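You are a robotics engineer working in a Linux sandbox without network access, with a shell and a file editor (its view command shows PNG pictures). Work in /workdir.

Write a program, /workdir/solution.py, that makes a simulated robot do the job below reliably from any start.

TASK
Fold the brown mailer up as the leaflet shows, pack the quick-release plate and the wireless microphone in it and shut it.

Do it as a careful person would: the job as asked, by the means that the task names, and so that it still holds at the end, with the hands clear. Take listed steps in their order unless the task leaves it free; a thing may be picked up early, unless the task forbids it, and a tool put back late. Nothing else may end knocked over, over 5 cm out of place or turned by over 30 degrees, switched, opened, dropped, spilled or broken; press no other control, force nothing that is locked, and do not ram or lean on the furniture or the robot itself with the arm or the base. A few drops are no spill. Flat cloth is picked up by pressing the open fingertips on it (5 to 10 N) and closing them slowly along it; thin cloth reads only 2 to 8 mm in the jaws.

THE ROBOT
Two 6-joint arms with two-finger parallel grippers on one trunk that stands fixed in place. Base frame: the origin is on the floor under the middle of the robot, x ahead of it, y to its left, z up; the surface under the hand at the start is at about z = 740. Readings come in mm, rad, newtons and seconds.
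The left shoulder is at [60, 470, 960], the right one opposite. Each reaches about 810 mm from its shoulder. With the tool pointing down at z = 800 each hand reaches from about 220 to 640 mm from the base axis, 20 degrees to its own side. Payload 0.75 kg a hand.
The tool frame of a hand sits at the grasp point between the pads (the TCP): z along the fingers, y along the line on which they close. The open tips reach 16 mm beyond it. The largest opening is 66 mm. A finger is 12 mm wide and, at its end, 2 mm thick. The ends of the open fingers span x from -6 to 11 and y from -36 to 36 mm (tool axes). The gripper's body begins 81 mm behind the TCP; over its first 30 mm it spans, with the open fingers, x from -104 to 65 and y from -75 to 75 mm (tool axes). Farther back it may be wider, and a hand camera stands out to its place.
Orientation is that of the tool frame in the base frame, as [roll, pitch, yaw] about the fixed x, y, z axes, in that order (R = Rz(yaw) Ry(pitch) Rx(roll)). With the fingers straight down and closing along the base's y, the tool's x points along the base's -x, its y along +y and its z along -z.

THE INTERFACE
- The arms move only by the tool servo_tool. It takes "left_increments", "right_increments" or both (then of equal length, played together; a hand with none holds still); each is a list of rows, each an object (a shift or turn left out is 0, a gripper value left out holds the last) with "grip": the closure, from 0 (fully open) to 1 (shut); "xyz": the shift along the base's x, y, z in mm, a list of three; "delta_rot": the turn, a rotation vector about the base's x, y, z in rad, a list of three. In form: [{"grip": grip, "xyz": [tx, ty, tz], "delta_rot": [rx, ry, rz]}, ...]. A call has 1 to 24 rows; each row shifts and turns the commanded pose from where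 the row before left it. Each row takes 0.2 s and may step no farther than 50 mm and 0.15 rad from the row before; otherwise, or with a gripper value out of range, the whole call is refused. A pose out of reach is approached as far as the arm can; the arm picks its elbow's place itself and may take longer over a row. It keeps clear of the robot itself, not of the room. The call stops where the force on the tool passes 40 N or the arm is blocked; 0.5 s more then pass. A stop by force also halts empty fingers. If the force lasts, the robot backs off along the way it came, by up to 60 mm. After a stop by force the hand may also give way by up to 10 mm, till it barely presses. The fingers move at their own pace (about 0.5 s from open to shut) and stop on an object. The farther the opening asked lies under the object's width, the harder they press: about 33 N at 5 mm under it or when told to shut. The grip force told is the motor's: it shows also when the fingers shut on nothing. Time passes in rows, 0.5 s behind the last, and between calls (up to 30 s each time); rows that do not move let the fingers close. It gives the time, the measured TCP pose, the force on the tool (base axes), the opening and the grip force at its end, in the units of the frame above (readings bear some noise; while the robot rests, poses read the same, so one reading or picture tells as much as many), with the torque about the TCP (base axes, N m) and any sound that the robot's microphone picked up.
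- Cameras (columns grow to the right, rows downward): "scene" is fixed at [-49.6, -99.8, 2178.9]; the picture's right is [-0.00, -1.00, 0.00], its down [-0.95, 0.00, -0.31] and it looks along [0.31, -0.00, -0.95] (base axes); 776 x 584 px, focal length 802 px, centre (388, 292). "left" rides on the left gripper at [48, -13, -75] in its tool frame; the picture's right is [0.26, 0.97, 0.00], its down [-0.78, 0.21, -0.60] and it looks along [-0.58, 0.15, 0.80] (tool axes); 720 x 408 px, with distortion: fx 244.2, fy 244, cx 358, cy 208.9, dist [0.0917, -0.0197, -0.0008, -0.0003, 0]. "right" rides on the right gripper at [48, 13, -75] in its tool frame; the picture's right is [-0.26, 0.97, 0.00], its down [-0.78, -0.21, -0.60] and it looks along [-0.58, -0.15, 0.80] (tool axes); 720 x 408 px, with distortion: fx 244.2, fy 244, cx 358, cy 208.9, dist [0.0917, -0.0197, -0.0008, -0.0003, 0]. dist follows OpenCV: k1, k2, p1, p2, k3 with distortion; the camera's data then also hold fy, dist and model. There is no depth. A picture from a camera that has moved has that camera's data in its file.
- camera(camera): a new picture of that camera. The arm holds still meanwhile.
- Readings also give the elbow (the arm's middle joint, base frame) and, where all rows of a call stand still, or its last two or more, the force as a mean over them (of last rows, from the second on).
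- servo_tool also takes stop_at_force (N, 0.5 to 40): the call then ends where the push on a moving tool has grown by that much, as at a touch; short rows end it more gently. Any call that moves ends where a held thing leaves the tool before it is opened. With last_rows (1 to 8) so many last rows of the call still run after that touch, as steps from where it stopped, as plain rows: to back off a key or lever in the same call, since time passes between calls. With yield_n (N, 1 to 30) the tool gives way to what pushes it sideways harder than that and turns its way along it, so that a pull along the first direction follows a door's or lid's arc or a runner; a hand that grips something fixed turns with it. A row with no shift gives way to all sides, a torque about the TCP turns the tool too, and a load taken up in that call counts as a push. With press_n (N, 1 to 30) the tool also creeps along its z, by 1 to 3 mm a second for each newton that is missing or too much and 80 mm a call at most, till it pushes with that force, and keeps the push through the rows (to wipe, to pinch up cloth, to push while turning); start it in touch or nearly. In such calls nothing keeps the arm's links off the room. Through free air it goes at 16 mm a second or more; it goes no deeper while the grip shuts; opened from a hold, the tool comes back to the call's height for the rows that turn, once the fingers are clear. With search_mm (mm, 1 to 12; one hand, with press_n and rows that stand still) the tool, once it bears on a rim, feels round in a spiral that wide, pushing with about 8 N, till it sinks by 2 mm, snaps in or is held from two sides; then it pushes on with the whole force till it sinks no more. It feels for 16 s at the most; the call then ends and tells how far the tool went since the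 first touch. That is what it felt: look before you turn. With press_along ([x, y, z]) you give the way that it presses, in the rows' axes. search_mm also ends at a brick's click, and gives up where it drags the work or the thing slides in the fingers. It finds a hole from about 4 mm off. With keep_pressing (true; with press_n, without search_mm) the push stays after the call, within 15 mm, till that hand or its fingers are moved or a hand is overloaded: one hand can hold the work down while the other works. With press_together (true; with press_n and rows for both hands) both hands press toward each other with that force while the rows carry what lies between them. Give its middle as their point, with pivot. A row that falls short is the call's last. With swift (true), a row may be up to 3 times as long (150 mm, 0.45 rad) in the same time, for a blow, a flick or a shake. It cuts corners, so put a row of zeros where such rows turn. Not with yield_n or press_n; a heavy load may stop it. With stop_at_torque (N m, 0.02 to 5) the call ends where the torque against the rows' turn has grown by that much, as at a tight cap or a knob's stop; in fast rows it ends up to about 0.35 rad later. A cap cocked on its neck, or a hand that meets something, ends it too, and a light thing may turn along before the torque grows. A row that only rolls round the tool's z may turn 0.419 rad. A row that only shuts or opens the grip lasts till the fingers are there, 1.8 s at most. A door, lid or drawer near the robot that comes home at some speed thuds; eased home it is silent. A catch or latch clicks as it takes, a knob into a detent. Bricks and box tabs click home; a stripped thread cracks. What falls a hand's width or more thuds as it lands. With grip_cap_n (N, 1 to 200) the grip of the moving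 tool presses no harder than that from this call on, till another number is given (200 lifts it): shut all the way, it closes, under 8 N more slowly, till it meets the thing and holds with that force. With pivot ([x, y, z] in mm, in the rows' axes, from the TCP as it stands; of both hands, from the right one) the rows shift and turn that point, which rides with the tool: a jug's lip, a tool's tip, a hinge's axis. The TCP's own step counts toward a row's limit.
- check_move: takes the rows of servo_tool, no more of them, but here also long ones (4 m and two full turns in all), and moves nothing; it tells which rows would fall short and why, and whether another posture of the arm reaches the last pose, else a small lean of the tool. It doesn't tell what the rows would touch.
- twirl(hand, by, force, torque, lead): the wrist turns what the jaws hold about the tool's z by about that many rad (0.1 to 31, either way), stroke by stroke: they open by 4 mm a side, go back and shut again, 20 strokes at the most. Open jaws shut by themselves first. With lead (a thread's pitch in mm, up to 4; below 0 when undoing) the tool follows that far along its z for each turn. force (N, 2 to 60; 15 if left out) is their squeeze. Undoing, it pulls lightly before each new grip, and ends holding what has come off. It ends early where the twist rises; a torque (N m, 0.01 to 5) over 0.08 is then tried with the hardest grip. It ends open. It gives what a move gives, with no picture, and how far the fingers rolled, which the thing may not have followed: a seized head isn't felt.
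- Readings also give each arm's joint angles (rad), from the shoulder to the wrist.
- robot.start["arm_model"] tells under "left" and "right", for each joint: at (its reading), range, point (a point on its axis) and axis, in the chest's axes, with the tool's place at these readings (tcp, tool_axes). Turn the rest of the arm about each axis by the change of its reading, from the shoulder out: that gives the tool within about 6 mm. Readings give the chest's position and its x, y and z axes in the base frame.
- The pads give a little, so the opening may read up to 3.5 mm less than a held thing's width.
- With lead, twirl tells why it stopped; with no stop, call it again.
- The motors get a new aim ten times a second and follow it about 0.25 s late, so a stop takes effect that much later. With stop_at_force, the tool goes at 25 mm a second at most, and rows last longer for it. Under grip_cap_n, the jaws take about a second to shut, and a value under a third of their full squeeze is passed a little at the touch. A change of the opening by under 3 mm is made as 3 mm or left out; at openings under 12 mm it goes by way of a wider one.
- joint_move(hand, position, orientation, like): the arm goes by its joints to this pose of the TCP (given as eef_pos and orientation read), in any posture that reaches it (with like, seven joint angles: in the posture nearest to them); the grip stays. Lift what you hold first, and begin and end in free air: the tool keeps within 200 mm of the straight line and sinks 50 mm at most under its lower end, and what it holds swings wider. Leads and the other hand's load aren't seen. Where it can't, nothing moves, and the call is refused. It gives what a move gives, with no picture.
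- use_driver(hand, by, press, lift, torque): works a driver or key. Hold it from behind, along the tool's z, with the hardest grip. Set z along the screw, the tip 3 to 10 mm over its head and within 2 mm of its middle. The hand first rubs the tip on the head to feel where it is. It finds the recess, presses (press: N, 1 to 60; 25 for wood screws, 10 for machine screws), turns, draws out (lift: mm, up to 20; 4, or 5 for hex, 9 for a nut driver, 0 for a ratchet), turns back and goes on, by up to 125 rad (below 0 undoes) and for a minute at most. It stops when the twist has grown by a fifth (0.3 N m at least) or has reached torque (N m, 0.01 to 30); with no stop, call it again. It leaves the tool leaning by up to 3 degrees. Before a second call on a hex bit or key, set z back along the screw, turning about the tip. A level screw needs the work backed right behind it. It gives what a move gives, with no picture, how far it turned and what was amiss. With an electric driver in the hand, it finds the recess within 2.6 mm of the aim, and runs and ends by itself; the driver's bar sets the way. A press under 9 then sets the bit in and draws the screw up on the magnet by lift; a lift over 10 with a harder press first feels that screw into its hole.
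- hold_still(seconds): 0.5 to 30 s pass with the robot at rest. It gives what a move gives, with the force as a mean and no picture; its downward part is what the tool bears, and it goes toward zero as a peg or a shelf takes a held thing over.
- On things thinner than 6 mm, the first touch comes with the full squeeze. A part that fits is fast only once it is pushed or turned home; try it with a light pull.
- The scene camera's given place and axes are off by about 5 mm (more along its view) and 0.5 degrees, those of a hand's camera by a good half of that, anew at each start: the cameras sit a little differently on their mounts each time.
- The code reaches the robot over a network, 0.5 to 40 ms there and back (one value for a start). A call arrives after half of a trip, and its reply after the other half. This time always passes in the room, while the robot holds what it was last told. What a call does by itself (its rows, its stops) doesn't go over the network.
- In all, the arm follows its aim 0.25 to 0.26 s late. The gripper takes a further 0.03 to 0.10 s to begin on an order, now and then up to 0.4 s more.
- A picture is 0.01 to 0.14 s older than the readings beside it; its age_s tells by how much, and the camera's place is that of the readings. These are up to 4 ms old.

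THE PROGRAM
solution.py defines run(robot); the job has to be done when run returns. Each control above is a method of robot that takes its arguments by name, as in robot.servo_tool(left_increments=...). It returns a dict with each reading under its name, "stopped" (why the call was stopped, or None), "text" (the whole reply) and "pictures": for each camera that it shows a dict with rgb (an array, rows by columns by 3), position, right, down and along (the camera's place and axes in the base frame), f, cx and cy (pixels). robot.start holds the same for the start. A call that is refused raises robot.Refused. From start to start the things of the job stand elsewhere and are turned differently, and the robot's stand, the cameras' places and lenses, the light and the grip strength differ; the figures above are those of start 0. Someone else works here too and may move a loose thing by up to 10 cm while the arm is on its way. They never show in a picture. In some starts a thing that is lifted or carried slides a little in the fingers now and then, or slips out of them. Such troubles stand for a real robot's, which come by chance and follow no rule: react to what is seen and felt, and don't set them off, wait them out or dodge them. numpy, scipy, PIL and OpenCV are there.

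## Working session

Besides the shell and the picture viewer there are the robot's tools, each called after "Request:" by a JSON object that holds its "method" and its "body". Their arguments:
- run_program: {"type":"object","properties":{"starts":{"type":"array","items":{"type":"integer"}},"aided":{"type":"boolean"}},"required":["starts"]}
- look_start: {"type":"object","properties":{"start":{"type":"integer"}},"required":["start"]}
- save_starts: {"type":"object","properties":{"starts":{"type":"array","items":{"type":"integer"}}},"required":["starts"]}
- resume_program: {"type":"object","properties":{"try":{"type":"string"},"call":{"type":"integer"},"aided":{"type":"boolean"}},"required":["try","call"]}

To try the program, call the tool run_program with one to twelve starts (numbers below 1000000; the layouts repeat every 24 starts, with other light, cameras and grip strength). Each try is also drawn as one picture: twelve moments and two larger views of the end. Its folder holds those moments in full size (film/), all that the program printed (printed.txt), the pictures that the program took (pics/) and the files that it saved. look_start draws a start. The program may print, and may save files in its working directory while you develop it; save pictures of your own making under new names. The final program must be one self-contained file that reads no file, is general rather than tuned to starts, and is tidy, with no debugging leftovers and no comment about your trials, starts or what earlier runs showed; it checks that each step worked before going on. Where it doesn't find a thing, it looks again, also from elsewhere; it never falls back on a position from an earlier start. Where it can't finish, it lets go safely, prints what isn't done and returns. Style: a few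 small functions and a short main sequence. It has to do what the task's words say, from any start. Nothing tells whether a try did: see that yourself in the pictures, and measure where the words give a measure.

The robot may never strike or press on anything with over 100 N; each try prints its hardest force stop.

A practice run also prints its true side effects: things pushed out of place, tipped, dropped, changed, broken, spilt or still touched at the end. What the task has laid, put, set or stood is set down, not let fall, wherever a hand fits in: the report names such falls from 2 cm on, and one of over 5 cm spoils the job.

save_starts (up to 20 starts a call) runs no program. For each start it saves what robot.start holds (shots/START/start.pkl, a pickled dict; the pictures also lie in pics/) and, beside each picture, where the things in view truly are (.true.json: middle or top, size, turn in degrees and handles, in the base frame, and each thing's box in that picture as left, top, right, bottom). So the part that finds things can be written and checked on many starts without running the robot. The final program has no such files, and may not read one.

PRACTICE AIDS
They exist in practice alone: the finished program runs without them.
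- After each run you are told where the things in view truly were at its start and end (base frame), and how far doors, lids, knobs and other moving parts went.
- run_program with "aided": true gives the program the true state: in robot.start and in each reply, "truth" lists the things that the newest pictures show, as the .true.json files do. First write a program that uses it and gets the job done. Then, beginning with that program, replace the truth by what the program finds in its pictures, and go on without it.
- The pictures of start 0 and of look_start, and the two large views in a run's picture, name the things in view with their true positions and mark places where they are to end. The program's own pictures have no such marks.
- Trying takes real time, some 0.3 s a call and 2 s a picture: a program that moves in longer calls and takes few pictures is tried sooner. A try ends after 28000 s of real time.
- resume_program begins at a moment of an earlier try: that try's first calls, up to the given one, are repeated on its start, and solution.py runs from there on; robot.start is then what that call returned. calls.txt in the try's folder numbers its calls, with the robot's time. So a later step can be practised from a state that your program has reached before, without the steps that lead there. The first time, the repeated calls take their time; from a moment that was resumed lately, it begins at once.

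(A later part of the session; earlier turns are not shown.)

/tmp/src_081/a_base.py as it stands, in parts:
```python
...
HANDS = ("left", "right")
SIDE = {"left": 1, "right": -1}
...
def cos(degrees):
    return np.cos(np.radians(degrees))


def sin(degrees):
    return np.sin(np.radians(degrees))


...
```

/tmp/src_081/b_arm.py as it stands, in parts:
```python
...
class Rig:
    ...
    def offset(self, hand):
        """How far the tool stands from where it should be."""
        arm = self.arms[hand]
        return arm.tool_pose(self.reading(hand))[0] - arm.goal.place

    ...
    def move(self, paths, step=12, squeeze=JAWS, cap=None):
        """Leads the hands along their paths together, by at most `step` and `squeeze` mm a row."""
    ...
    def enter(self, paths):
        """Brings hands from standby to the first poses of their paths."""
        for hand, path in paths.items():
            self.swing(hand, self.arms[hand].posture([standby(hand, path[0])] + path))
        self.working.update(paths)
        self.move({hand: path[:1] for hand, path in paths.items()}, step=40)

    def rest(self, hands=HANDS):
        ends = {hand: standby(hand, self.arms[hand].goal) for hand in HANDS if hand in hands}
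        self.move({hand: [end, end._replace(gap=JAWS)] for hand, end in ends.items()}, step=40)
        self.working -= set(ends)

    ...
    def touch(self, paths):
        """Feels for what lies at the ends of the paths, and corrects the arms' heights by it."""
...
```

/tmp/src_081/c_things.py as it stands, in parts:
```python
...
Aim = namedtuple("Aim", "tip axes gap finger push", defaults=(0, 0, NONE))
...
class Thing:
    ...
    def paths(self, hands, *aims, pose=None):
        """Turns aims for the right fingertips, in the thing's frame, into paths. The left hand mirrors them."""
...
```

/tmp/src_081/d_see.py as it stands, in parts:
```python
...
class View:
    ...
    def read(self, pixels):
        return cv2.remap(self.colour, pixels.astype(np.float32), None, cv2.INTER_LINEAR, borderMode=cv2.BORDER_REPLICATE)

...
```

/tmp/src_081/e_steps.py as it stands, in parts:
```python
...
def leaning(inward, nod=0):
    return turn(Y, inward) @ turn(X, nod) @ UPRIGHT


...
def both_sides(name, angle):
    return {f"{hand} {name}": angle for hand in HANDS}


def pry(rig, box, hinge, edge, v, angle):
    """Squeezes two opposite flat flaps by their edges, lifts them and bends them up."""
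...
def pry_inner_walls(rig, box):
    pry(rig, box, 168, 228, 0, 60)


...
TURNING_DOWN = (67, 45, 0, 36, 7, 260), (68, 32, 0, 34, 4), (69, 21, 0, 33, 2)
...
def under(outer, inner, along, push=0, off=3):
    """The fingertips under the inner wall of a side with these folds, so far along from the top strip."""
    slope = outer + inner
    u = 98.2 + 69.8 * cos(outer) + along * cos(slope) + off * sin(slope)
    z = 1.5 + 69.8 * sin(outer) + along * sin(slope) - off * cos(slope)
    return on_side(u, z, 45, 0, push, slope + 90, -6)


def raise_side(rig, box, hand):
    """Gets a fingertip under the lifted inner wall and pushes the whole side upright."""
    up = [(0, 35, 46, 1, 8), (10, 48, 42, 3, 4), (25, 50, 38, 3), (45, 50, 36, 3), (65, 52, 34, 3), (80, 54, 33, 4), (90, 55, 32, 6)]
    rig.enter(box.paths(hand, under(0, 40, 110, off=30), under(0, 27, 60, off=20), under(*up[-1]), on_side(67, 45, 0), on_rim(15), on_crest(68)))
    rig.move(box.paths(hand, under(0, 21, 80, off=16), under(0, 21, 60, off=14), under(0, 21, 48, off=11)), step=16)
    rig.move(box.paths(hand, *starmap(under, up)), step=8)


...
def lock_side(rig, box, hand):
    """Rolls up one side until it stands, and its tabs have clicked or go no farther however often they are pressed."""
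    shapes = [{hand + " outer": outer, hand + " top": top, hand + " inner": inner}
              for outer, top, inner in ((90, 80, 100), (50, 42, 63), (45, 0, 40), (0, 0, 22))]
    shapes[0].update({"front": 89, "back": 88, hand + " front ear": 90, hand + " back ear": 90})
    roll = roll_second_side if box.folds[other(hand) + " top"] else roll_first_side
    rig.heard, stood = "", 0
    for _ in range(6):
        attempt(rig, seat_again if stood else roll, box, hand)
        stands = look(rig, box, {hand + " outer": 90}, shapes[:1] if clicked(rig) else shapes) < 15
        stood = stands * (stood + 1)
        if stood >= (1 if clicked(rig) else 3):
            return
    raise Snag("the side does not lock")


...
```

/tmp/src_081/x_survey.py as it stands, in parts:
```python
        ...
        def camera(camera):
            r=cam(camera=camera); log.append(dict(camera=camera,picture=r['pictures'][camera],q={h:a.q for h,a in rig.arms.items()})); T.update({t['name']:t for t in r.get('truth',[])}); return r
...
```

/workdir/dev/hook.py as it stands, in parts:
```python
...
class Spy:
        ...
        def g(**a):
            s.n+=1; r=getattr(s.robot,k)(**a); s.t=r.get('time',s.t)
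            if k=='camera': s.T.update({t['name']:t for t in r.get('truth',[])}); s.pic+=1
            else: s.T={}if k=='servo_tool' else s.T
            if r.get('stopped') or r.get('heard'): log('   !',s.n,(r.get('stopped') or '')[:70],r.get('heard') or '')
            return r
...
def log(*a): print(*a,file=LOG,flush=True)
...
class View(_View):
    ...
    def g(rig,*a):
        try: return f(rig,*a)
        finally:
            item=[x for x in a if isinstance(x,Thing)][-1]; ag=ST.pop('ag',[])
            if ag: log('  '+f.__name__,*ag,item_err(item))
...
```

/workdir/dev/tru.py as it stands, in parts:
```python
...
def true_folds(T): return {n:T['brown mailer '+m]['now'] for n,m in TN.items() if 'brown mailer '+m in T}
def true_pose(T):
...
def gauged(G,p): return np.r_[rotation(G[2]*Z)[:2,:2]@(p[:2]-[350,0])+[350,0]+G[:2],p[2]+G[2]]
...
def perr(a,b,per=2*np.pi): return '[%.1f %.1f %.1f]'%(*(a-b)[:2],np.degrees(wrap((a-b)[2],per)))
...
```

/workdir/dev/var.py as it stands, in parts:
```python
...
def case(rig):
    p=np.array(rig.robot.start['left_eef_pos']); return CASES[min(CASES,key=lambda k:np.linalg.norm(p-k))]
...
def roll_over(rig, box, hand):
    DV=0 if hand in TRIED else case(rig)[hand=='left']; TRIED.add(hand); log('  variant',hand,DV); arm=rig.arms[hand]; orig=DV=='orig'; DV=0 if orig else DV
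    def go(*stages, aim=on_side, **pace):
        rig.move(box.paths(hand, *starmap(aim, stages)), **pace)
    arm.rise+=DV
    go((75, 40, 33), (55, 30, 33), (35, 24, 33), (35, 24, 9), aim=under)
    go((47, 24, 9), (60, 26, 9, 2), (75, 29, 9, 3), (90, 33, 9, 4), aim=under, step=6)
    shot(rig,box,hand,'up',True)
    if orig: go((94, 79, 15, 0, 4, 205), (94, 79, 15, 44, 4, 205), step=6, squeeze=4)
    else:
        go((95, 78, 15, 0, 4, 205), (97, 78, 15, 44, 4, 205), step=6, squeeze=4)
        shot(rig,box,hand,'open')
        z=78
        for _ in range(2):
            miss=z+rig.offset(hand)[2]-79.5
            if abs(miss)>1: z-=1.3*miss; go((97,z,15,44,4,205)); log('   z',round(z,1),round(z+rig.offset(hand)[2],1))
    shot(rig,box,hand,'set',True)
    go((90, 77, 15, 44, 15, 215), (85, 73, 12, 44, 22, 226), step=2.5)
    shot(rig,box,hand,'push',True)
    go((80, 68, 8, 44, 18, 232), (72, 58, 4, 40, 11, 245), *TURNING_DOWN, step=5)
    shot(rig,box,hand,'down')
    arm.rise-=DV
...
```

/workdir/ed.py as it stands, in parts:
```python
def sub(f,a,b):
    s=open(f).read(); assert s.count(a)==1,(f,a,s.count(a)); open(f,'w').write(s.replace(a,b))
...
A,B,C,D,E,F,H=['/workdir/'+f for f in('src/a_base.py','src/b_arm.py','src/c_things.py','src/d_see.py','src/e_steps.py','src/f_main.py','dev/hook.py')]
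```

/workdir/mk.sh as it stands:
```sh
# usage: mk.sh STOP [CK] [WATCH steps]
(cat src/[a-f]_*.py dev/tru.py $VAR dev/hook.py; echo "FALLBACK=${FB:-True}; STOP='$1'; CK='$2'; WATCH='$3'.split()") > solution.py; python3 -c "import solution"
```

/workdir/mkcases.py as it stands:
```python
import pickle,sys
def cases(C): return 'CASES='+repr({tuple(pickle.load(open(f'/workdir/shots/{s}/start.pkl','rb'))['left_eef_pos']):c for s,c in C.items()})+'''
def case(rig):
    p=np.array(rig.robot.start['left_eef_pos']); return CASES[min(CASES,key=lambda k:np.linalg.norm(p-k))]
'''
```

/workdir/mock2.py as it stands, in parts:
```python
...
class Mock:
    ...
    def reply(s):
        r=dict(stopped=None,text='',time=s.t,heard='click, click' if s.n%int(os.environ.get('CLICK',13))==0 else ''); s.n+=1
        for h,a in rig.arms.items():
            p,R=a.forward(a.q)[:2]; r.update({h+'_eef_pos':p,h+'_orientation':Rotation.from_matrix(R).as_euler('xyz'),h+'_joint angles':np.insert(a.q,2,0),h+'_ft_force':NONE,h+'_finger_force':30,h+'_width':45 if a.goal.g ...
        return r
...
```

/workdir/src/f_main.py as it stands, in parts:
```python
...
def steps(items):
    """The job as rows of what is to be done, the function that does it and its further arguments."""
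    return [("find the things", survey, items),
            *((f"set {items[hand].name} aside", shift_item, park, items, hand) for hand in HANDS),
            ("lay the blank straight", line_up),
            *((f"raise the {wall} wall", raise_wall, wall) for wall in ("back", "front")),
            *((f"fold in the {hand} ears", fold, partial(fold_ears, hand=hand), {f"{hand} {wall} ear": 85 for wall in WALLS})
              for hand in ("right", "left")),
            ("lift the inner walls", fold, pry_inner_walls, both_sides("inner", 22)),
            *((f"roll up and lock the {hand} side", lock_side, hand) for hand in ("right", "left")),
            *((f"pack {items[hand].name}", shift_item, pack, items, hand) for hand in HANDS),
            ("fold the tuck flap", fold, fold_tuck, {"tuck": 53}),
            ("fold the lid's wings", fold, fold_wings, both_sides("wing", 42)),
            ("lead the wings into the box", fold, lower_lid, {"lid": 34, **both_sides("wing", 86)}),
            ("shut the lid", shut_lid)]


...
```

```bash
cd /workdir && for s in 186 135 184; do echo == $s; awk '/^# earsL/{f=1} /^# lockL/{f=0} f' runs/083_start$s/log.txt | grep -v fold_ears | head -40; done; cat dev/tru.py
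```

```text
== 186
# earsL call 312 t 482.7
    . 315 hold_floor r[-3,0,2] 
    . 326 free_floor r[-2,0,1] 
  look 0.57 at (397 7 -92.4)  err [0.3 0.5 -0.0] F66 lfe86 lbe85 rfe88 rbe83 rw1
# inner call 338 t 533.7
   touch -2.0(-0.1) -0.1(+0.2)
    . 344 pry l[0,7,1] r[3,-8,1] 
    . 345 pry l[5,3,8] r[4,-6,3] 
    . 346 pry l[1,-1,0] r[0,1,0] 
  look 0.52 at (393 11 -93.0)  err [0.4 0.2 0.1] F66 lfe86 lbe84 lo1 lt1 li28 rfe87 rbe82 rw1 rt1 ri16
# lockR call 358 t 562.7
    . 361 hold_floor l[-1,-1,2] 
    . 364 raise_side r[1,-8,-1] 
    . 366 raise_side r[0,2,0] 
   @ raised r 91/9/40 F 66 58 e 93 93 off [-0.4, 1.8, 0.1] slid [0.7 1.2 0.2] [-7.1, -7.4, 5.1]
    . 369 free_floor l[1,-4,-2] 
    . 373 clamp_ears l[-1,-1,2] 
    . 374 clamp_ears l[1,0,1]w6.4 
  variant right orig
    . 375 roll_over r[1,0,1] 
    . 376 roll_over r[-3,1,0] 
   @ up r 90/2/22 F ? 88 e 90 90 off [-2.6, 1.3, -0.2] slid [0.4 1.2 0.1] [-7.7, -7.9, 3.4]
    . 379 roll_over r[0,3,3] 
   @ set r 90/9/33 F ? 88 e 90 90 off [-0.3, 3.1, 3.3] slid [0.9 1.7 0.3] [6.4, 8.9, -2.1]
    . 382 roll_over r[-8,14,-1] 
   @ push r 90/47/44 F ? 88 e 90 90 off [-8.1, 14.0, -1.5] slid [0.7 1.7 0.3] [-2.9, -10.7, 6.0]
    . 385 roll_over r[0,3,2] 
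   @ down r 89/91/62 F 84 88 e 90 90 off [-0.2, 2.6, 1.8] slid [0.7 1.7 0.3] [-1.4, 2.0, 6.4]
    . 388 close_side r[2,2,4]w8.5 
   @ shut r 90/69/111 F 85 89 e 90 90 off [1.9, 1.8, 4.0] slid [0.5 2.2 0.1] [-2.5, -5.9, 7.0]
    . 391 seat_tabs r[2,2,13]w8.5 
    . 392 seat_tabs r[2,2,10]w8.5 
    . 393 close_side r[5,2,9]w8.8 
   @ shut r 90/71/109 F ? 89 e 90 90 off [5.4, 2.1, 9.0] slid [0.4 3.2 0.1] [-2.0, -8.8, 13.4]
   ! 396  click, click
    . 396 seat_tabs r[4,2,12]w9.4 
    . 397 seat_tabs r[3,2,7]w8.3 
    . 398 seat_tabs r[0,0,-2] 
    . 399 free_ears l[1,-1,-1] 
  look 0.45 at (394 13 -93.1)  err [-0.4 1.6 -0.2] F87 B89 L-1 lfe87 lbe85 lw0 lo1 lt1 li28 rfe90 rbe90 rw1 ro90 rt79 ri100
== 135
# earsL call 352 t 542.8
    . 355 hold_floor r[-2,0,3] 
    . 366 free_floor r[-1,0,1] 
  look 0.56 at (400 3 -92.6)  err [0.6 -1.0 -0.1] F66 T0(4) lfe87 lbe83 rfe87 rbe84 rw1
# inner call 378 t 594.2
   touch 0.6(+0.0) -1.3(-0.4)
    . 384 pry l[1,8,0] r[1,-7,0] 
    . 385 pry l[5,5,7] r[4,-6,1] 
    . 386 pry l[0,-2,-1] r[-2,3,-2] 
  look 0.51 at (397 6 -93.1)  err [0.3 -0.7 -0.0] F66 T0 lfe87 lbe82 lo1 lt1 li29(23) rfe86 rbe84 rw1 rt1 ri14
# lockR call 398 t 623.7
    . 401 hold_floor l[-3,0,1] 
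    . 404 raise_side r[-1,-9,-5] 
    . 406 raise_side r[-2,1,0] 
   @ raised r 92/9/38 F 66 58 e 95 94 off [-1.8, 1.1, -0.1] slid [1.7 2.8 0.3] [-5.8, -6.3, 6.3]
    . 409 free_floor l[0,-2,0] 
    . 413 clamp_ears l[-1,-2,1] 
    . 414 clamp_ears l[2,2,1] 
  variant right 0
    . 415 roll_over r[0,-1,-1] 
    . 416 roll_over r[-2,3,-1] 
   @ up r 90/4/22 F ? 86 e 90 90 off [-1.6, 2.5, -0.7] slid [1.3 3.1 0.5] [-7.7, -8.9, 4.8]
    . 419 roll_over r[-2,3,2] 
   @ open r 90/8/26 F ? 86 e 90 90 off [-1.8, 2.7, 1.9] slid [1.6 3.1 0.7] [8.0, 9.5, -2.0]
   @ set r 90/8/26 F ? 86 e 90 90 off [-1.8, 2.7, 1.9] slid [1.6 3.1 0.7] [8.0, 9.5, -2.0]
    . 424 roll_over r[-9,14,0] 
   @ push r 91/48/42 F ? 87 e 93 97 off [-8.5, 14.3, -0.2] slid [1.3 3.1 0.5] [-1.8, -10.3, 4.4]
    . 427 roll_over r[-2,2,1] 
   @ down r 89/91/65 F 84 87 e 90 89 off [-1.7, 2.1, 1.3] slid [1.3 3.2 0.5] [-1.2, 0.3, 6.3]
    . 430 close_side r[1,2,2]w8.5 
   @ shut r 90/70/110 F 84 87 e 90 90 off [0.9, 1.8, 2.4] slid [1.3 3.0 0.5] [-3.5, -10.8, 4.4]
    . 433 seat_tabs r[1,2,11]w8.5 
    . 434 seat_tabs r[1,2,7]w8.4 
    . 435 close_side r[2,2,5]w8.5 
   @ shut r 90/79/101 F 85 87 e 90 90 off [2.4, 1.6, 4.7] slid [0.8 2.8 0.2] [-2.8, -9.0, 5.9]
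   ! 438  click, click
    . 438 seat_tabs r[2,2,11]w9.0 
    . 439 seat_tabs r[2,2,7]w8.2 
    . 440 seat_tabs r[1,0,1] 
    . 441 free_ears l[-3,2,-2] 
== 184
# earsL call 313 t 472.1
    . 316 hold_floor r[-2,-1,2] 
    . 327 free_floor r[-1,1,2] 
  look 0.52 at (398 -3 -89.8)  err [0.7 0.4 -0.0] F65 T0(27) lfe86 lbe84 rfe87 rbe83 rw1 ri-0(4)
# inner call 339 t 522.7
   touch -3.0(+0.3) -2.2(+0.0)
    . 345 pry l[0,8,1] r[1,-5,1] 
    . 346 pry l[4,4,7] r[5,-4,7] 
    . 347 pry l[-1,-2,0] r[0,1,-1] 
  look 0.46 at (395 -2 -89.8)  err [0.6 0.4 -0.1] F65 T0(24) lfe86 lbe83 lt1 li23 rfe87 rbe83 rw1 rt1 ri22
# lockR call 359 t 551.5
    . 362 hold_floor l[-1,1,2] 
    . 365 raise_side r[-1,-3,-2] 
    . 367 raise_side r[-1,1,-1] 
   @ raised r 93/9/41 F 65 59 e 97 96 off [-1.2, 1.2, -1.2] slid [0.3 -1.6 0.1] [-5.8, -7.8, 5.7]
    . 370 free_floor l[0,0,2] 
    . 374 clamp_ears l[-1,-1,2]w64.8 
    . 375 clamp_ears l[0,2,0]w5.7 
  variant right orig
    . 376 roll_over r[-1,-1,1] 
    . 377 roll_over r[-2,0,-2] 
   @ up r 90/5/27 F ? 90 e 90 90 off [-2.4, 0.1, -2.0] slid [0.0 -0.7 -0.1] [-9.8, -9.6, 4.8]
    . 380 roll_over r[-1,4,4] 
   @ set r 90/11/38 F ? 90 e 90 90 off [-1.3, 4.3, 4.1] slid [1.1 -0.6 0.3] [7.4, 8.7, 0.4]
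    . 383 roll_over r[-9,13,-2] 
   @ push r 90/45/49 F ? 91 e 90 90 off [-8.8, 13.4, -2.4] slid [0.6 -0.5 0.1] [-3.7, -10.0, 4.9]
    . 386 roll_over r[-1,1,0] 
   @ down r 90/99/54 F 88 91 e 90 90 off [-1.0, 1.2, 0.2] slid [0.5 -0.4 0.1] [-2.2, -1.0, 4.5]
    . 389 close_side r[2,0,3]w8.9 
   @ shut r 90/69/111 F 88 91 e 90 90 off [2.5, 0.5, 3.5] slid [0.8 1.1 0.3] [-2.8, -5.1, 8.4]
   ! 392  click, click
    . 392 seat_tabs r[2,0,10]w9.2 
    . 393 seat_tabs r[2,0,7]w8.4 
    . 394 seat_tabs r[3,-2,1] 
    . 395 free_ears l[0,1,-2] 
  look 0.49 at (396 -1 -89.6)  err [0.6 0.2 -0.2] F88 B90 L-1 T0(5) lfe87 lbe84 lo1 lt1 li23 rfe90 ro90 rt80 ri99
TN={'front':'front wall','back':'back wall','lid':'lid','tuck':'tuck flap'}; SH={'front':'F','back':'B','lid':'L','tuck':'T'}
for _h in HANDS:
    for _a,_b,_c in (('front ear','front ear','fe'),('back ear','back ear','be'),('wing','lid wing','w'),('outer','outer wall','o'),('top','wall top','t'),('inner','inner wall','i')): TN[f'{_h} {_a}']=f'{_h} {_b}'; SH[f'{_h} {_a}']=_h[0]+_c
def true_folds(T): return {n:T['brown mailer '+m]['now'] for n,m in TN.items() if 'brown mailer '+m in T}
def true_pose(T):
    piv={'back wall':(0,61.5),'front wall':(0,-61.5),'left outer wall':(-98.2,0),'right outer wall':(98.2,0)}; A=[];B=[]; F=true_folds(T)
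    for k,v in piv.items():
        if 'brown mailer '+k in T: A.append(complex(*v)); B.append(complex(*T['brown mailer '+k]['pivot'][:2]))
    for h,s in SIDE.items():
        if abs(F.get(h+' outer',9))<1:
            for k,u in (('wall top',161.3),('inner wall',168)):
                if f'brown mailer {h} {k}' in T: A.append(-s*u); B.append(complex(*T[f'brown mailer {h} {k}']['pivot'][:2]))
    if 'brown mailer' in T: A.append(0); B.append(complex(*T['brown mailer']['centre'][:2]))
    if len(A)<2: return None
    A=np.array(A);B=np.array(B); r=np.sum((B-B.mean())*np.conj(A-A.mean())); r/=abs(r); c=B.mean()-r*A.mean()
    return np.array([c.real,c.imag,np.angle(r)])
def gauged(G,p): return np.r_[rotation(G[2]*Z)[:2,:2]@(p[:2]-[350,0])+[350,0]+G[:2],p[2]+G[2]]
def gauge(est,p):
    a=wrap(est[2]-p[2]); return np.r_[est[:2]-gauged(np.r_[0,0,a],p)[:2],a]
def perr(a,b,per=2*np.pi): return '[%.1f %.1f %.1f]'%(*(a-b)[:2],np.degrees(wrap((a-b)[2],per)))
def fstr(F,est=None): return ' '.join(f"{SH[n]}{v:.0f}"+(f"({est[n]:.0f})" if est and abs(est[n]-v)>3.5 else '') for n,v in F.items() if abs(v)>.5 or est and abs(est[n])>3.5)
```

```bash
cd /workdir && export OMP_NUM_THREADS=1 OPENBLAS_NUM_THREADS=1 && cat ed.py && python3 - <<'EOF'
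from ed import *
sub(E,"pry(rig, box, 168, 228, 0, 60)","pry(rig, box, 168, 228, 0, 48)")
sub(E,"under(0, 21, 80, off=16), under(0, 21, 60, off=14), under(0, 21, 48, off=11)","under(0, 17, 80, off=11), under(0, 17, 61, off=12), under(0, 17, 50, off=9.5)")
sub(E,"(45, 0, 40), (0, 0, 22))]","(45, 0, 40), (0, 0, 17))]")
sub(F,'both_sides("inner", 22)','both_sides("inner", 15)')
sub(E,"""    go((75, 40, 33), (55, 30, 33), (35, 24, 33), (35, 24, 9), aim=under)
    go((47, 24, 9), (60, 26, 9, 2), (75, 29, 9, 3), (90, 33, 9, 4), aim=under, step=6)
    go((94, 79, 15, 0, 4, 205), (94, 79, 15, 44, 4, 205), step=6, squeeze=4)
    go((90, 77, 15, 44, 15, 215), (85, 73, 12, 44, 22, 226), step=2.5)
""","""    go((75, 40, 33), (55, 30, 33), (35, 24, 33), (35, 24, 8), aim=under)
    go((47, 24, 8), (60, 26, 8, 2), (75, 29, 8, 3), (90, 33, 8, 4), aim=under, step=6)
    go((95, 77, 15, 0, 4, 205), (96, 77, 15, 44, 4, 205), step=6, squeeze=4)
    go((90, 75.5, 15, 44, 15, 215), (85, 72, 12, 44, 22, 226), step=2.5)
""")
EOF
cat > dev/var_body.py <<'EOF'
def shot(rig,box,hand,tag,keep=False):
    rig.robot.camera(camera=hand)
    rig.robot.camera(camera='scene'); T=rig.robot.T; F=true_folds(T); g=lambda n:'%.0f'%F[n] if n in F else '?'; p=true_pose(T) if T else None
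    log('   @',tag,hand[0],'/'.join(g(hand+' '+n) for n in('outer','top','inner')),'F',g('front'),g('back'),'e',g(hand+' front ear'),g(hand+' back ear'),'off',rig.offset(hand).round(1).tolist(),'slid',perr(gauged(ST['G'],p),box.pose) if p is not None else '',rig.reply.get(hand+'_ft_force'))
def both_shot(rig,box,tag):
    for c in (*HANDS,'scene'): rig.robot.camera(camera=c)
    T=rig.robot.T; F=true_folds(T); g=lambda n:'%.0f'%F[n] if n in F else '?'; p=true_pose(T) if T else None
    log('   %',tag,*[hand[0]+' '+'/'.join(g(hand+' '+n) for n in('outer','top','inner'))+' '+str(rig.offset(hand).round(1).tolist()) for hand in HANDS],'slid',perr(gauged(ST['G'],p),box.pose) if p is not None else '')
def pry_inner_walls(rig, box):
    angle,dz,_,_=case(rig); hinge,edge,v=168,228,0; log('  pry variant',angle,dz)
    def at(u, z, lean=2):
        return Aim((u, v, z), leaning(lean))
    def arc(angle, wider=0):
        radius = edge - hinge - np.interp(angle, (10, 40), (8, 10)) + wider
        return at(hinge + radius * cos(angle), 1.5 + radius * sin(angle), 2 + 0.4 * angle)
    rig.enter(box.paths(HANDS, at(edge + 25, 90), arc(angle)))
    rig.touch(box.paths(HANDS, at(edge + 12, 25), at(edge + 10, 0)))
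    rig.move(box.paths(HANDS, at(edge + 10, -1), at(edge - 4, -0.5)), step=4)
    A=np.linspace(6, angle, 8)
    if angle==60:
        for k,a in enumerate(A):
            if k==2: rig.arms['left'].rise+=dz; rig.arms['right'].rise-=dz
            rig.move(box.paths(HANDS, arc(a)), step=8)
            if k>1: both_shot(rig,box,'%.0f'%a)
    else:
        P=box.paths(HANDS, *map(arc,A))
        for h in HANDS: P[h]=[p._replace(place=p.place+Z*SIDE[h]*dz*min(1,k/3)) for k,p in enumerate(P[h])]
        rig.move(P, step=8); both_shot(rig,box,'%.0f'%angle); dz=0
    rig.move(box.paths(HANDS, arc(0.6 * angle, 14), arc(0.3 * angle, 32), at(edge + 35, 40), at(edge + 35, 100)))
    rig.rest(); rig.arms['left'].rise-=dz; rig.arms['right'].rise+=dz
def roll_over(rig, box, hand):
    DV=case(rig)[3]; log('  variant',hand,DV); arm=rig.arms[hand]
    def go(*stages, aim=on_side, **pace):
        rig.move(box.paths(hand, *starmap(aim, stages)), **pace)
    arm.rise+=DV
    go((75, 40, 33), (55, 30, 33), (35, 24, 33), (35, 24, 8), aim=under)
    go((47, 24, 8), (60, 26, 8, 2), (75, 29, 8, 3), (90, 33, 8, 4), aim=under, step=6)
    shot(rig,box,hand,'up')
    go((95, 77, 15, 0, 4, 205), (96, 77, 15, 44, 4, 205), step=6, squeeze=4)
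    shot(rig,box,hand,'set')
    go((90, 75.5, 15, 44, 15, 215), (85, 72, 12, 44, 22, 226), step=2.5)
    shot(rig,box,hand,'push')
    go((80, 68, 8, 44, 18, 232), (72, 58, 4, 40, 11, 245), *TURNING_DOWN, step=5)
    shot(rig,box,hand,'down')
    arm.rise-=DV
_raise_side=raise_side
def raise_side(rig,box,hand):
    DV=case(rig)[2]; rig.arms[hand].rise+=DV
    try: _raise_side(rig,box,hand); shot(rig,box,hand,'raised')
    finally: rig.arms[hand].rise-=DV
EOF
ls shots | tr '\n' ' '; cat mkvar.py
```

```text
def sub(f,a,b):
    s=open(f).read(); assert s.count(a)==1,(f,a,s.count(a)); open(f,'w').write(s.replace(a,b))
def cut(f,a,b,new):
    s=open(f).read(); i=s.index(a); j=s.index(b,i) if b else len(s); open(f,'w').write(s[:i]+new+s[j:])
A,B,C,D,E,F,H=['/workdir/'+f for f in('src/a_base.py','src/b_arm.py','src/c_things.py','src/d_see.py','src/e_steps.py','src/f_main.py','dev/hook.py')]
0 1 10 11 12 13 135 14 15 154 16 17 18 184 186 19 194 195 196 197 198 199 2 20 200 21 22 23 3 4 5 6 7 8 9 91 s=open('src/e_steps.py').read()
def fn(n):
    i=s.index('def '+n+'('); return s[i:s.index('\n\n\n',i)]+'\n'
b=fn('roll_over').replace(', 10)',', 10+DV)').replace(', 10, ',', 10+DV, ').replace('    def go(',"    DV=(0,-3.5,3.5)[(int(abs(rig.robot.start['left_eef_pos'][0])*10)+(hand=='left'))%3]; log('  variant',hand,DV)\n    def go(")
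b=b.replace('(94, 80,','(94-.5*DV, 80+.8*DV,').replace('(90, 78,','(90-.5*DV, 78+.8*DV,').replace('(85, 74,','(85-.5*DV, 74+.8*DV,')
open('dev/var.py','w').write(b)
```

```bash
cd /workdir && export OMP_NUM_THREADS=1 OPENBLAS_NUM_THREADS=1 && python3 - <<'EOF'
from mkcases import cases
C={135:(60,0,0,0),186:(48,0,0,0),154:(48,0,0,0),91:(48,0,3,4),184:(48,3,0,0),194:(48,-3,0,4),195:(60,3,0,0),196:(42,0,3,-4),197:(42,0,-4,4),198:(48,-3,3,-4),199:(48,0,-4,8),200:(52,3,0,4)}
open('dev/var.py','w').write(cases(C)+open('dev/var_body.py').read())
EOF
VAR=dev/var.py FB=False sh mk.sh "lockL" && cat smoke.py | head -40 && python3 smoke.py 0 1 2>&1 | tail -8
```

```text
"""Runs solution.py as built on a fake robot that follows commands; vision is stubbed below the hook's wrappers. argv: snag rate"""
import pickle,sys,os,json,numpy as np
src=open('/workdir/solution.py').read(); os.makedirs('/tmp/smoke',exist_ok=True); start=pickle.load(open('/workdir/shots/13/start.pkl','rb')); os.chdir('/tmp/smoke')
RATE=float(sys.argv[1]) if len(sys.argv)>1 else 0; rnd=np.random.default_rng(int(sys.argv[2]) if len(sys.argv)>2 else 0)
stub='''
def places(views,t,*a): yield 1,np.array([300.,-20,-1.3])
def sightings(views,blank,doubt): return [(v,*v.pose(),np.eye(6)) for v in views]
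def locate(v,t,avoid): list(avoid); t.pose[:]=(480,300*(1 if 'plate' in t.name else -1),.4); return 1
def search(v,t,k,*a): return np.zeros(len(k))
def refine(v,t,k,*a): return np.ones(100),0
def scan(*a): pass
_ag=agreement
def agreement(v,t): _ag(v,t); return 1
'''
k=src.index('# ---------------------------------------------------------------- looking about'); G={}; exec(src[:k]+stub+src[k:],G); R=G['Rotation']
class Robot:
    class Refused(Exception): pass
    def __init__(s):
        s.start=start; s.t=0; s.n=0; s.arms={h:G['Arm'](h,start) for h in G['HANDS']}; s.P={h:list(G['read_pose'](start,h)) for h in s.arms}; s.g=dict.fromkeys(s.arms,66.)
    def reply(s,stop=None):
        s.n+=1; s.t+=1; r=dict(stopped=stop,text='',time=s.t,heard='click, click' if s.n%7==0 else None)
        for h,a in s.arms.items():
            a.q=a.inverse(*s.P[h],a.q)[0]; p,M=a.forward(a.q+G['SAG']*a.loads(a.q))[:2]
            r.update({h+'_eef_pos':p.tolist(),h+'_orientation':R.from_matrix(M).as_euler('xyz').tolist(),h+'_joint angles':np.insert(a.q,2,0).tolist(),h+'_finger_force':30,h+'_width':45 if abs(s.g[h]-33)<.1 else max(s.g[h],8)})
        return r
    def joint_move(s,**k):
        json.dumps(k); h=k['hand']; s.P[h]=[np.array(k['position']),R.from_euler('xyz',k['orientation']).as_matrix()]; s.arms[h].q=np.delete(k['like'],2); return s.reply()
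    def servo_tool(s,**k):
        json.dumps(k); L={len(v) for m,v in k.items() if 'incr' in m}; assert len(L)==1 and 0<min(L)<25,L; assert set(k)<={'left_increments','right_increments','grip_cap_n'}
        for h in s.arms:
            for row in k.get(h+'_increments',[]):
                assert np.linalg.norm(row['xyz'])<=50 and np.linalg.norm(row['delta_rot'])<=.15
                s.P[h]=[s.P[h][0]+row['xyz'],R.from_rotvec(row['delta_rot']).as_matrix()@s.P[h][1]]; s.g[h]=66*(1-row['grip']); s.arms[h].q=s.arms[h].inverse(*s.P[h],s.arms[h].q)[0]
        return s.reply(rnd.choice(['force','stopped in row 1 (right hand): the held thing left the tool']) if rnd.random()<RATE else None)
    def camera(s,camera):
        p=dict(start['pictures'][camera])
        if camera in s.arms: a=s.arms[camera]; x,M=s.P[camera]; C=M@a.lens[1]; p.update(position=x+M@a.lens[0],right=C[:,0],down=C[:,1],along=C[:,2])
        return dict(pictures={camera:p},truth=[])
if os.path.exists('log.txt') and 'class Spy' not in src: os.remove('log.txt')
r=Robot(); G['run'](r); print('calls',r.n); os.system("grep -v '^    \\.' log.txt 2>/dev/null | grep -v 'look\\|touch\\|^#' | cut -c1-150 | tail -12")
   @ up l ?/?/? F ? ? e ? ? off [-4.0, -3.2, -8.6] slid  None
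   @ set l ?/?/? F ? ? e ? ? off [-0.9, -3.4, 7.6] slid  None
   @ push l ?/?/? F ? ? e ? ? off [-15.9, -14.9, -13.4] slid  None
   @ down l ?/?/? F ? ? e ? ? off [-0.1, 2.1, -10.5] slid  None
   ! 417  click, click
   ! 425  click, click
END call 433 t 305
calls 305
```

Request:
{"method": "run_program", "body": {"starts": [135,186,154,91,184,194,195,196,197,198,199,200], "aided": true}}

```text
start 135: the program ran to its end; ended at 1127 s after 673 calls; force stops 0; side effects: none; picture: runs/084_start135/film.png
truly, at the start (base frame, mm): brown mailer middle [337.0, 22.0, 741.0], turned 162.0 degrees; quick-release plate middle [407.0, 220.0, 748.0], turned -65.0 degrees; brown mailer inside top [335.0, 18.0, 743.0], turned 162.0 degrees; wireless microphone middle [481.0, -379.0, 749.0], turned -29.0 degrees; brown mailer left lid wing middle [384.0, -189.0, 741.0], turned to 0.0 degrees (shut 90.0, open 0.0); brown mailer left back ear middle [425.0, -103.0, 741.0], turned to 0.0 degrees (shut 90.0, open 0.0); brown mailer lid middle [279.0, -154.0, 741.0], turned to -0.0 degrees (shut 90.0, open 0.0); brown mailer tuck flap middle [252.0, -237.0, 741.0], turned to -0.0 degrees (shut 90.0, open 0.0); brown mailer back wall middle [308.0, -67.0, 741.0], turned to -0.0 degrees (shut 90.0, open 0.0); brown mailer left outer wall middle [460.0, -19.0, 741.0], turned to 0.0 degrees (shut 90.0, open 0.0); brown mailer left wall top middle [493.0, -29.0, 741.0], turned to 0.0 degrees (shut 90.0, open 0.0); brown mailer left inner wall middle [526.0, -40.0, 741.0], turned to 0.0 degrees (shut 90.0, open 0.0); brown mailer right outer wall middle [213.0, 62.0, 741.0], turned to 0.0 degrees (shut 90.0, open 0.0); brown mailer right front ear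 middle [249.0, 147.0, 741.0], turned to -0.0 degrees (shut 90.0, open 0.0); brown mailer front wall middle [366.0, 110.0, 741.0], turned to 0.0 degrees (shut 90.0, open 0.0); brown mailer right wall top middle [180.0, 73.0, 741.0], turned to 0.0 degrees (shut 90.0, open 0.0)
truly, at the end (base frame, mm): brown mailer middle [418.0, 28.0, 741.0], turned -91.0 degrees; quick-release plate middle [396.0, 429.0, 748.0], turned -32.0 degrees; brown mailer inside top [422.0, 28.0, 743.0], turned -91.0 degrees; wireless microphone middle [404.0, -434.0, 749.0], turned 33.0 degrees; brown mailer left wall top middle [420.0, 167.0, 793.0], turned to 34.2 degrees (shut 90.0, open 0.0); brown mailer left inner wall middle [419.0, 139.0, 809.0], turned to 72.7 degrees (shut 90.0, open 0.0); brown mailer left outer wall middle [420.0, 146.0, 766.0], turned to 49.7 degrees (shut 90.0, open 0.0); brown mailer left front ear middle [385.0, 125.0, 772.0], turned to 86.1 degrees (shut 90.0, open 0.0); brown mailer left lid wing middle [482.0, 137.0, 865.0], turned to 0.2 degrees (shut 90.0, open 0.0); brown mailer left back ear middle [454.0, 124.0, 772.0], turned to 86.2 degrees (shut 90.0, open 0.0); brown mailer right wall top middle [417.0, -68.0, 805.0], turned to 85.0 degrees (shut 90.0, open 0.0); brown mailer right front ear middle [382.0, -67.0, 772.0], turned to 89.5 degrees (shut 90.0, open 0.0); brown mailer right lid wing middle [479.0, -84.0, 865.0], turned to 0.9 degrees (shut 90.0, open 0.0); brown mailer right outer wall middle [417.0, -71.0, 773.0], turned to 89.6 degrees (shut 90.0, open 0.0); brown mailer right inner wall middle [417.0, -64.0, 774.0], turned to 94.3 degrees (shut 90.0, open 0.0); brown mailer front wall middle [356.0, 28.0, 773.0], turned to 89.0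 degrees (shut 90.0, open 0.0)
truly, parts that move: brown mailer left lid wing turns from 90 (shut) to 0 (open) degrees: 0 at the start, 0 to 0.3 on the way, 0.2 at the end; brown mailer left back ear turns from 90 (shut) to 0 (open) degrees: 0 at the start, -16.7 to 165.7 on the way, 86.2 at the end; brown mailer lid turns from 90 (shut) to 0 (open) degrees: -0 at the start, -0.6 to 0.5 on the way, 0.5 at the end; brown mailer tuck flap turns from 90 (shut) to 0 (open) degrees: -0 at the start, -0 to 0.5 on the way, 0.3 at the end; brown mailer back wall turns from 90 (shut) to 0 (open) degrees: -0 at the start, -0.2 to 138.5 on the way, 89.2 at the end; brown mailer left outer wall turns from 90 (shut) to 0 (open) degrees: 0 at the start, -0.3 to 90.4 on the way, 49.7 at the end; brown mailer left wall top turns from 90 (shut) to 0 (open) degrees: 0 at the start, 0 to 60.5 on the way, 34.2 at the end; brown mailer left inner wall turns from 90 (shut) to 0 (open) degrees: 0 at the start, -0.1 to 121.4 on the way, 72.7 at the end
FAIL lockL the side does not lock

start 186: the program ran to its end; ended at 751 s after 472 calls; force stops 1, the hardest at 40 N; side effects: none; picture: runs/084_start186/film.png
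truly, at the start (base frame, mm): brown mailer middle [362.0, -87.0, 741.0], turned -71.0 degrees; quick-release plate middle [555.0, 177.0, 748.0], turned -87.0 degrees; brown mailer inside top [366.0, -86.0, 743.0], turned -71.0 degrees; wireless microphone middle [568.0, -228.0, 749.0], turned 86.0 degrees; brown mailer left back ear middle [410.0, 58.0, 741.0], turned to 0.0 degrees (shut 90.0, open 0.0); brown mailer left inner wall middle [299.0, 102.0, 741.0], turned to 0.0 degrees (shut 90.0, open 0.0); brown mailer left wall top middle [309.0, 69.0, 741.0], turned to 0.0 degrees (shut 90.0, open 0.0); brown mailer left outer wall middle [321.0, 36.0, 741.0], turned to 0.0 degrees (shut 90.0, open 0.0); brown mailer left lid wing middle [503.0, 77.0, 741.0], turned to 0.0 degrees (shut 90.0, open 0.0); brown mailer left front ear middle [236.0, 0.0, 741.0], turned to -0.0 degrees (shut 90.0, open 0.0); brown mailer back wall middle [450.0, -57.0, 741.0], turned to -0.0 degrees (shut 90.0, open 0.0); brown mailer right outer wall middle [403.0, -210.0, 741.0], turned to 0.0 degrees (shut 90.0, open 0.0); brown mailer right front ear middle [314.0, -232.0, 741.0], turned to -0.0 degrees (shut 90.0, open 0.0); brown mailer right wall top middle [415.0, -243.0, 741.0], turned to 0.0 degrees (shut 90.0, open 0.0); brown mailer lid middle [537.0, -28.0, 741.0], turned to -0.0 degrees (shut 90.0, open 0.0); brown mailer right inner wall middle [426.0, -276.0, 741.0], turned to 0.0 degrees (shut 90.0, open 0.0)
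truly, at the end (base frame, mm): brown mailer middle [398.0, 25.0, 741.0], turned -92.0 degrees; quick-release plate middle [393.0, 429.0, 748.0], turned 147.0 degrees; brown mailer inside top [402.0, 25.0, 743.0], turned -92.0 degrees; wireless microphone middle [393.0, -426.0, 749.0], turned -147.0 degrees; brown mailer left wall top middle [401.0, 120.0, 805.0], turned to 80.3 degrees (shut 90.0, open 0.0); brown mailer left lid wing middle [466.0, 133.0, 865.0], turned to 0.3 degrees (shut 90.0, open 0.0); brown mailer left outer wall middle [401.0, 124.0, 773.0], turned to 89.6 degrees (shut 90.0, open 0.0); brown mailer left inner wall middle [401.0, 117.0, 775.0], turned to 98.9 degrees (shut 90.0, open 0.0); brown mailer right lid wing middle [458.0, -87.0, 865.0], turned to 1.0 degrees (shut 90.0, open 0.0); brown mailer right wall top middle [395.0, -70.0, 805.0], turned to 79.5 degrees (shut 90.0, open 0.0); brown mailer right front ear middle [360.0, -69.0, 772.0], turned to 89.5 degrees (shut 90.0, open 0.0); brown mailer right outer wall middle [394.0, -73.0, 773.0], turned to 89.6 degrees (shut 90.0, open 0.0); brown mailer right inner wall middle [395.0, -66.0, 775.0], turned to 99.7 degrees (shut 90.0, open 0.0); brown mailer front wall middle [336.0, 28.0, 773.0], turned to 89.0 degrees (shut 90.0, open 0.0); brown mailer lid middle [462.0, 23.0, 864.0], turned to -0.3 degrees (shut 90.0, open 0.0); brown mailer tuck flap middle [464.0, 23.0, 952.0], turned to -0.0 degrees (shut 90.0, open 0.0)
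truly, parts that move: brown mailer left back ear turns from 90 (shut) to 0 (open) degrees: 0 at the start, -16.9 to 166.3 on the way, 89.5 at the end; brown mailer left inner wall turns from 90 (shut) to 0 (open) degrees: 0 at the start, 0 to 107.3 on the way, 98.9 at the end; brown mailer left wall top turns from 90 (shut) to 0 (open) degrees: 0 at the start, 0 to 98.3 on the way, 80.3 at the end; brown mailer left outer wall turns from 90 (shut) to 0 (open) degrees: 0 at the start, -0.1 to 90.4 on the way, 89.6 at the end; brown mailer left lid wing turns from 90 (shut) to 0 (open) degrees: 0 at the start, 0 to 0.3 on the way, 0.3 at the end; brown mailer left front ear turns from 90 (shut) to 0 (open) degrees: -0 at the start, -16.8 to 171.2 on the way, 89.5 at the end; brown mailer back wall turns from 90 (shut) to 0 (open) degrees: -0 at the start, -0 to 139.2 on the way, 89 at the end; brown mailer right outer wall turns from 90 (shut) to 0 (open) degrees: 0 at the start, -0.4 to 94.7 on the way, 89.6 at the end
Backing off: stopped in row 5 (left hand): the force on the tool passed its limit at 40 N (the readings are from after the stop); the commanded pose is now the measured one

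start 154: the program ran to its end; ended at 782 s after 488 calls; force stops 0; side effects: none; picture: runs/084_start154/film.png
truly, at the start (base frame, mm): brown mailer middle [388.0, 63.0, 741.0], turned 155.0 degrees; quick-release plate middle [549.0, 282.0, 748.0], turned -150.0 degrees; brown mailer inside top [386.0, 59.0, 743.0], turned 155.0 degrees; wireless microphone middle [430.0, -253.0, 749.0], turned -131.0 degrees; brown mailer left lid wing middle [409.0, -152.0, 741.0], turned to 0.0 degrees (shut 90.0, open 0.0); brown mailer lid middle [310.0, -104.0, 741.0], turned to -0.0 degrees (shut 90.0, open 0.0); brown mailer left back ear middle [460.0, -72.0, 741.0], turned to 0.0 degrees (shut 90.0, open 0.0); brown mailer tuck flap middle [272.0, -183.0, 741.0], turned to -0.0 degrees (shut 90.0, open 0.0); brown mailer front wall middle [427.0, 147.0, 741.0], turned to 0.0 degrees (shut 90.0, open 0.0); brown mailer right front ear middle [316.0, 198.0, 741.0], turned to -0.0 degrees (shut 90.0, open 0.0); brown mailer back wall middle [348.0, -21.0, 741.0], turned to -0.0 degrees (shut 90.0, open 0.0); brown mailer left outer wall middle [506.0, 8.0, 741.0], turned to 0.0 degrees (shut 90.0, open 0.0); brown mailer right lid wing middle [209.0, -58.0, 741.0], turned to 0.0 degrees (shut 90.0, open 0.0); brown mailer left wall top middle [537.0, -7.0, 741.0], turned to 0.0 degrees (shut 90.0, open 0.0); brown mailer left front ear middle [538.0, 94.0, 741.0], turned to -0.0 degrees (shut 90.0, open 0.0); brown mailer left inner wall middle [568.0, -21.0, 741.0], turned to 0.0 degrees (shut 90.0, open 0.0)
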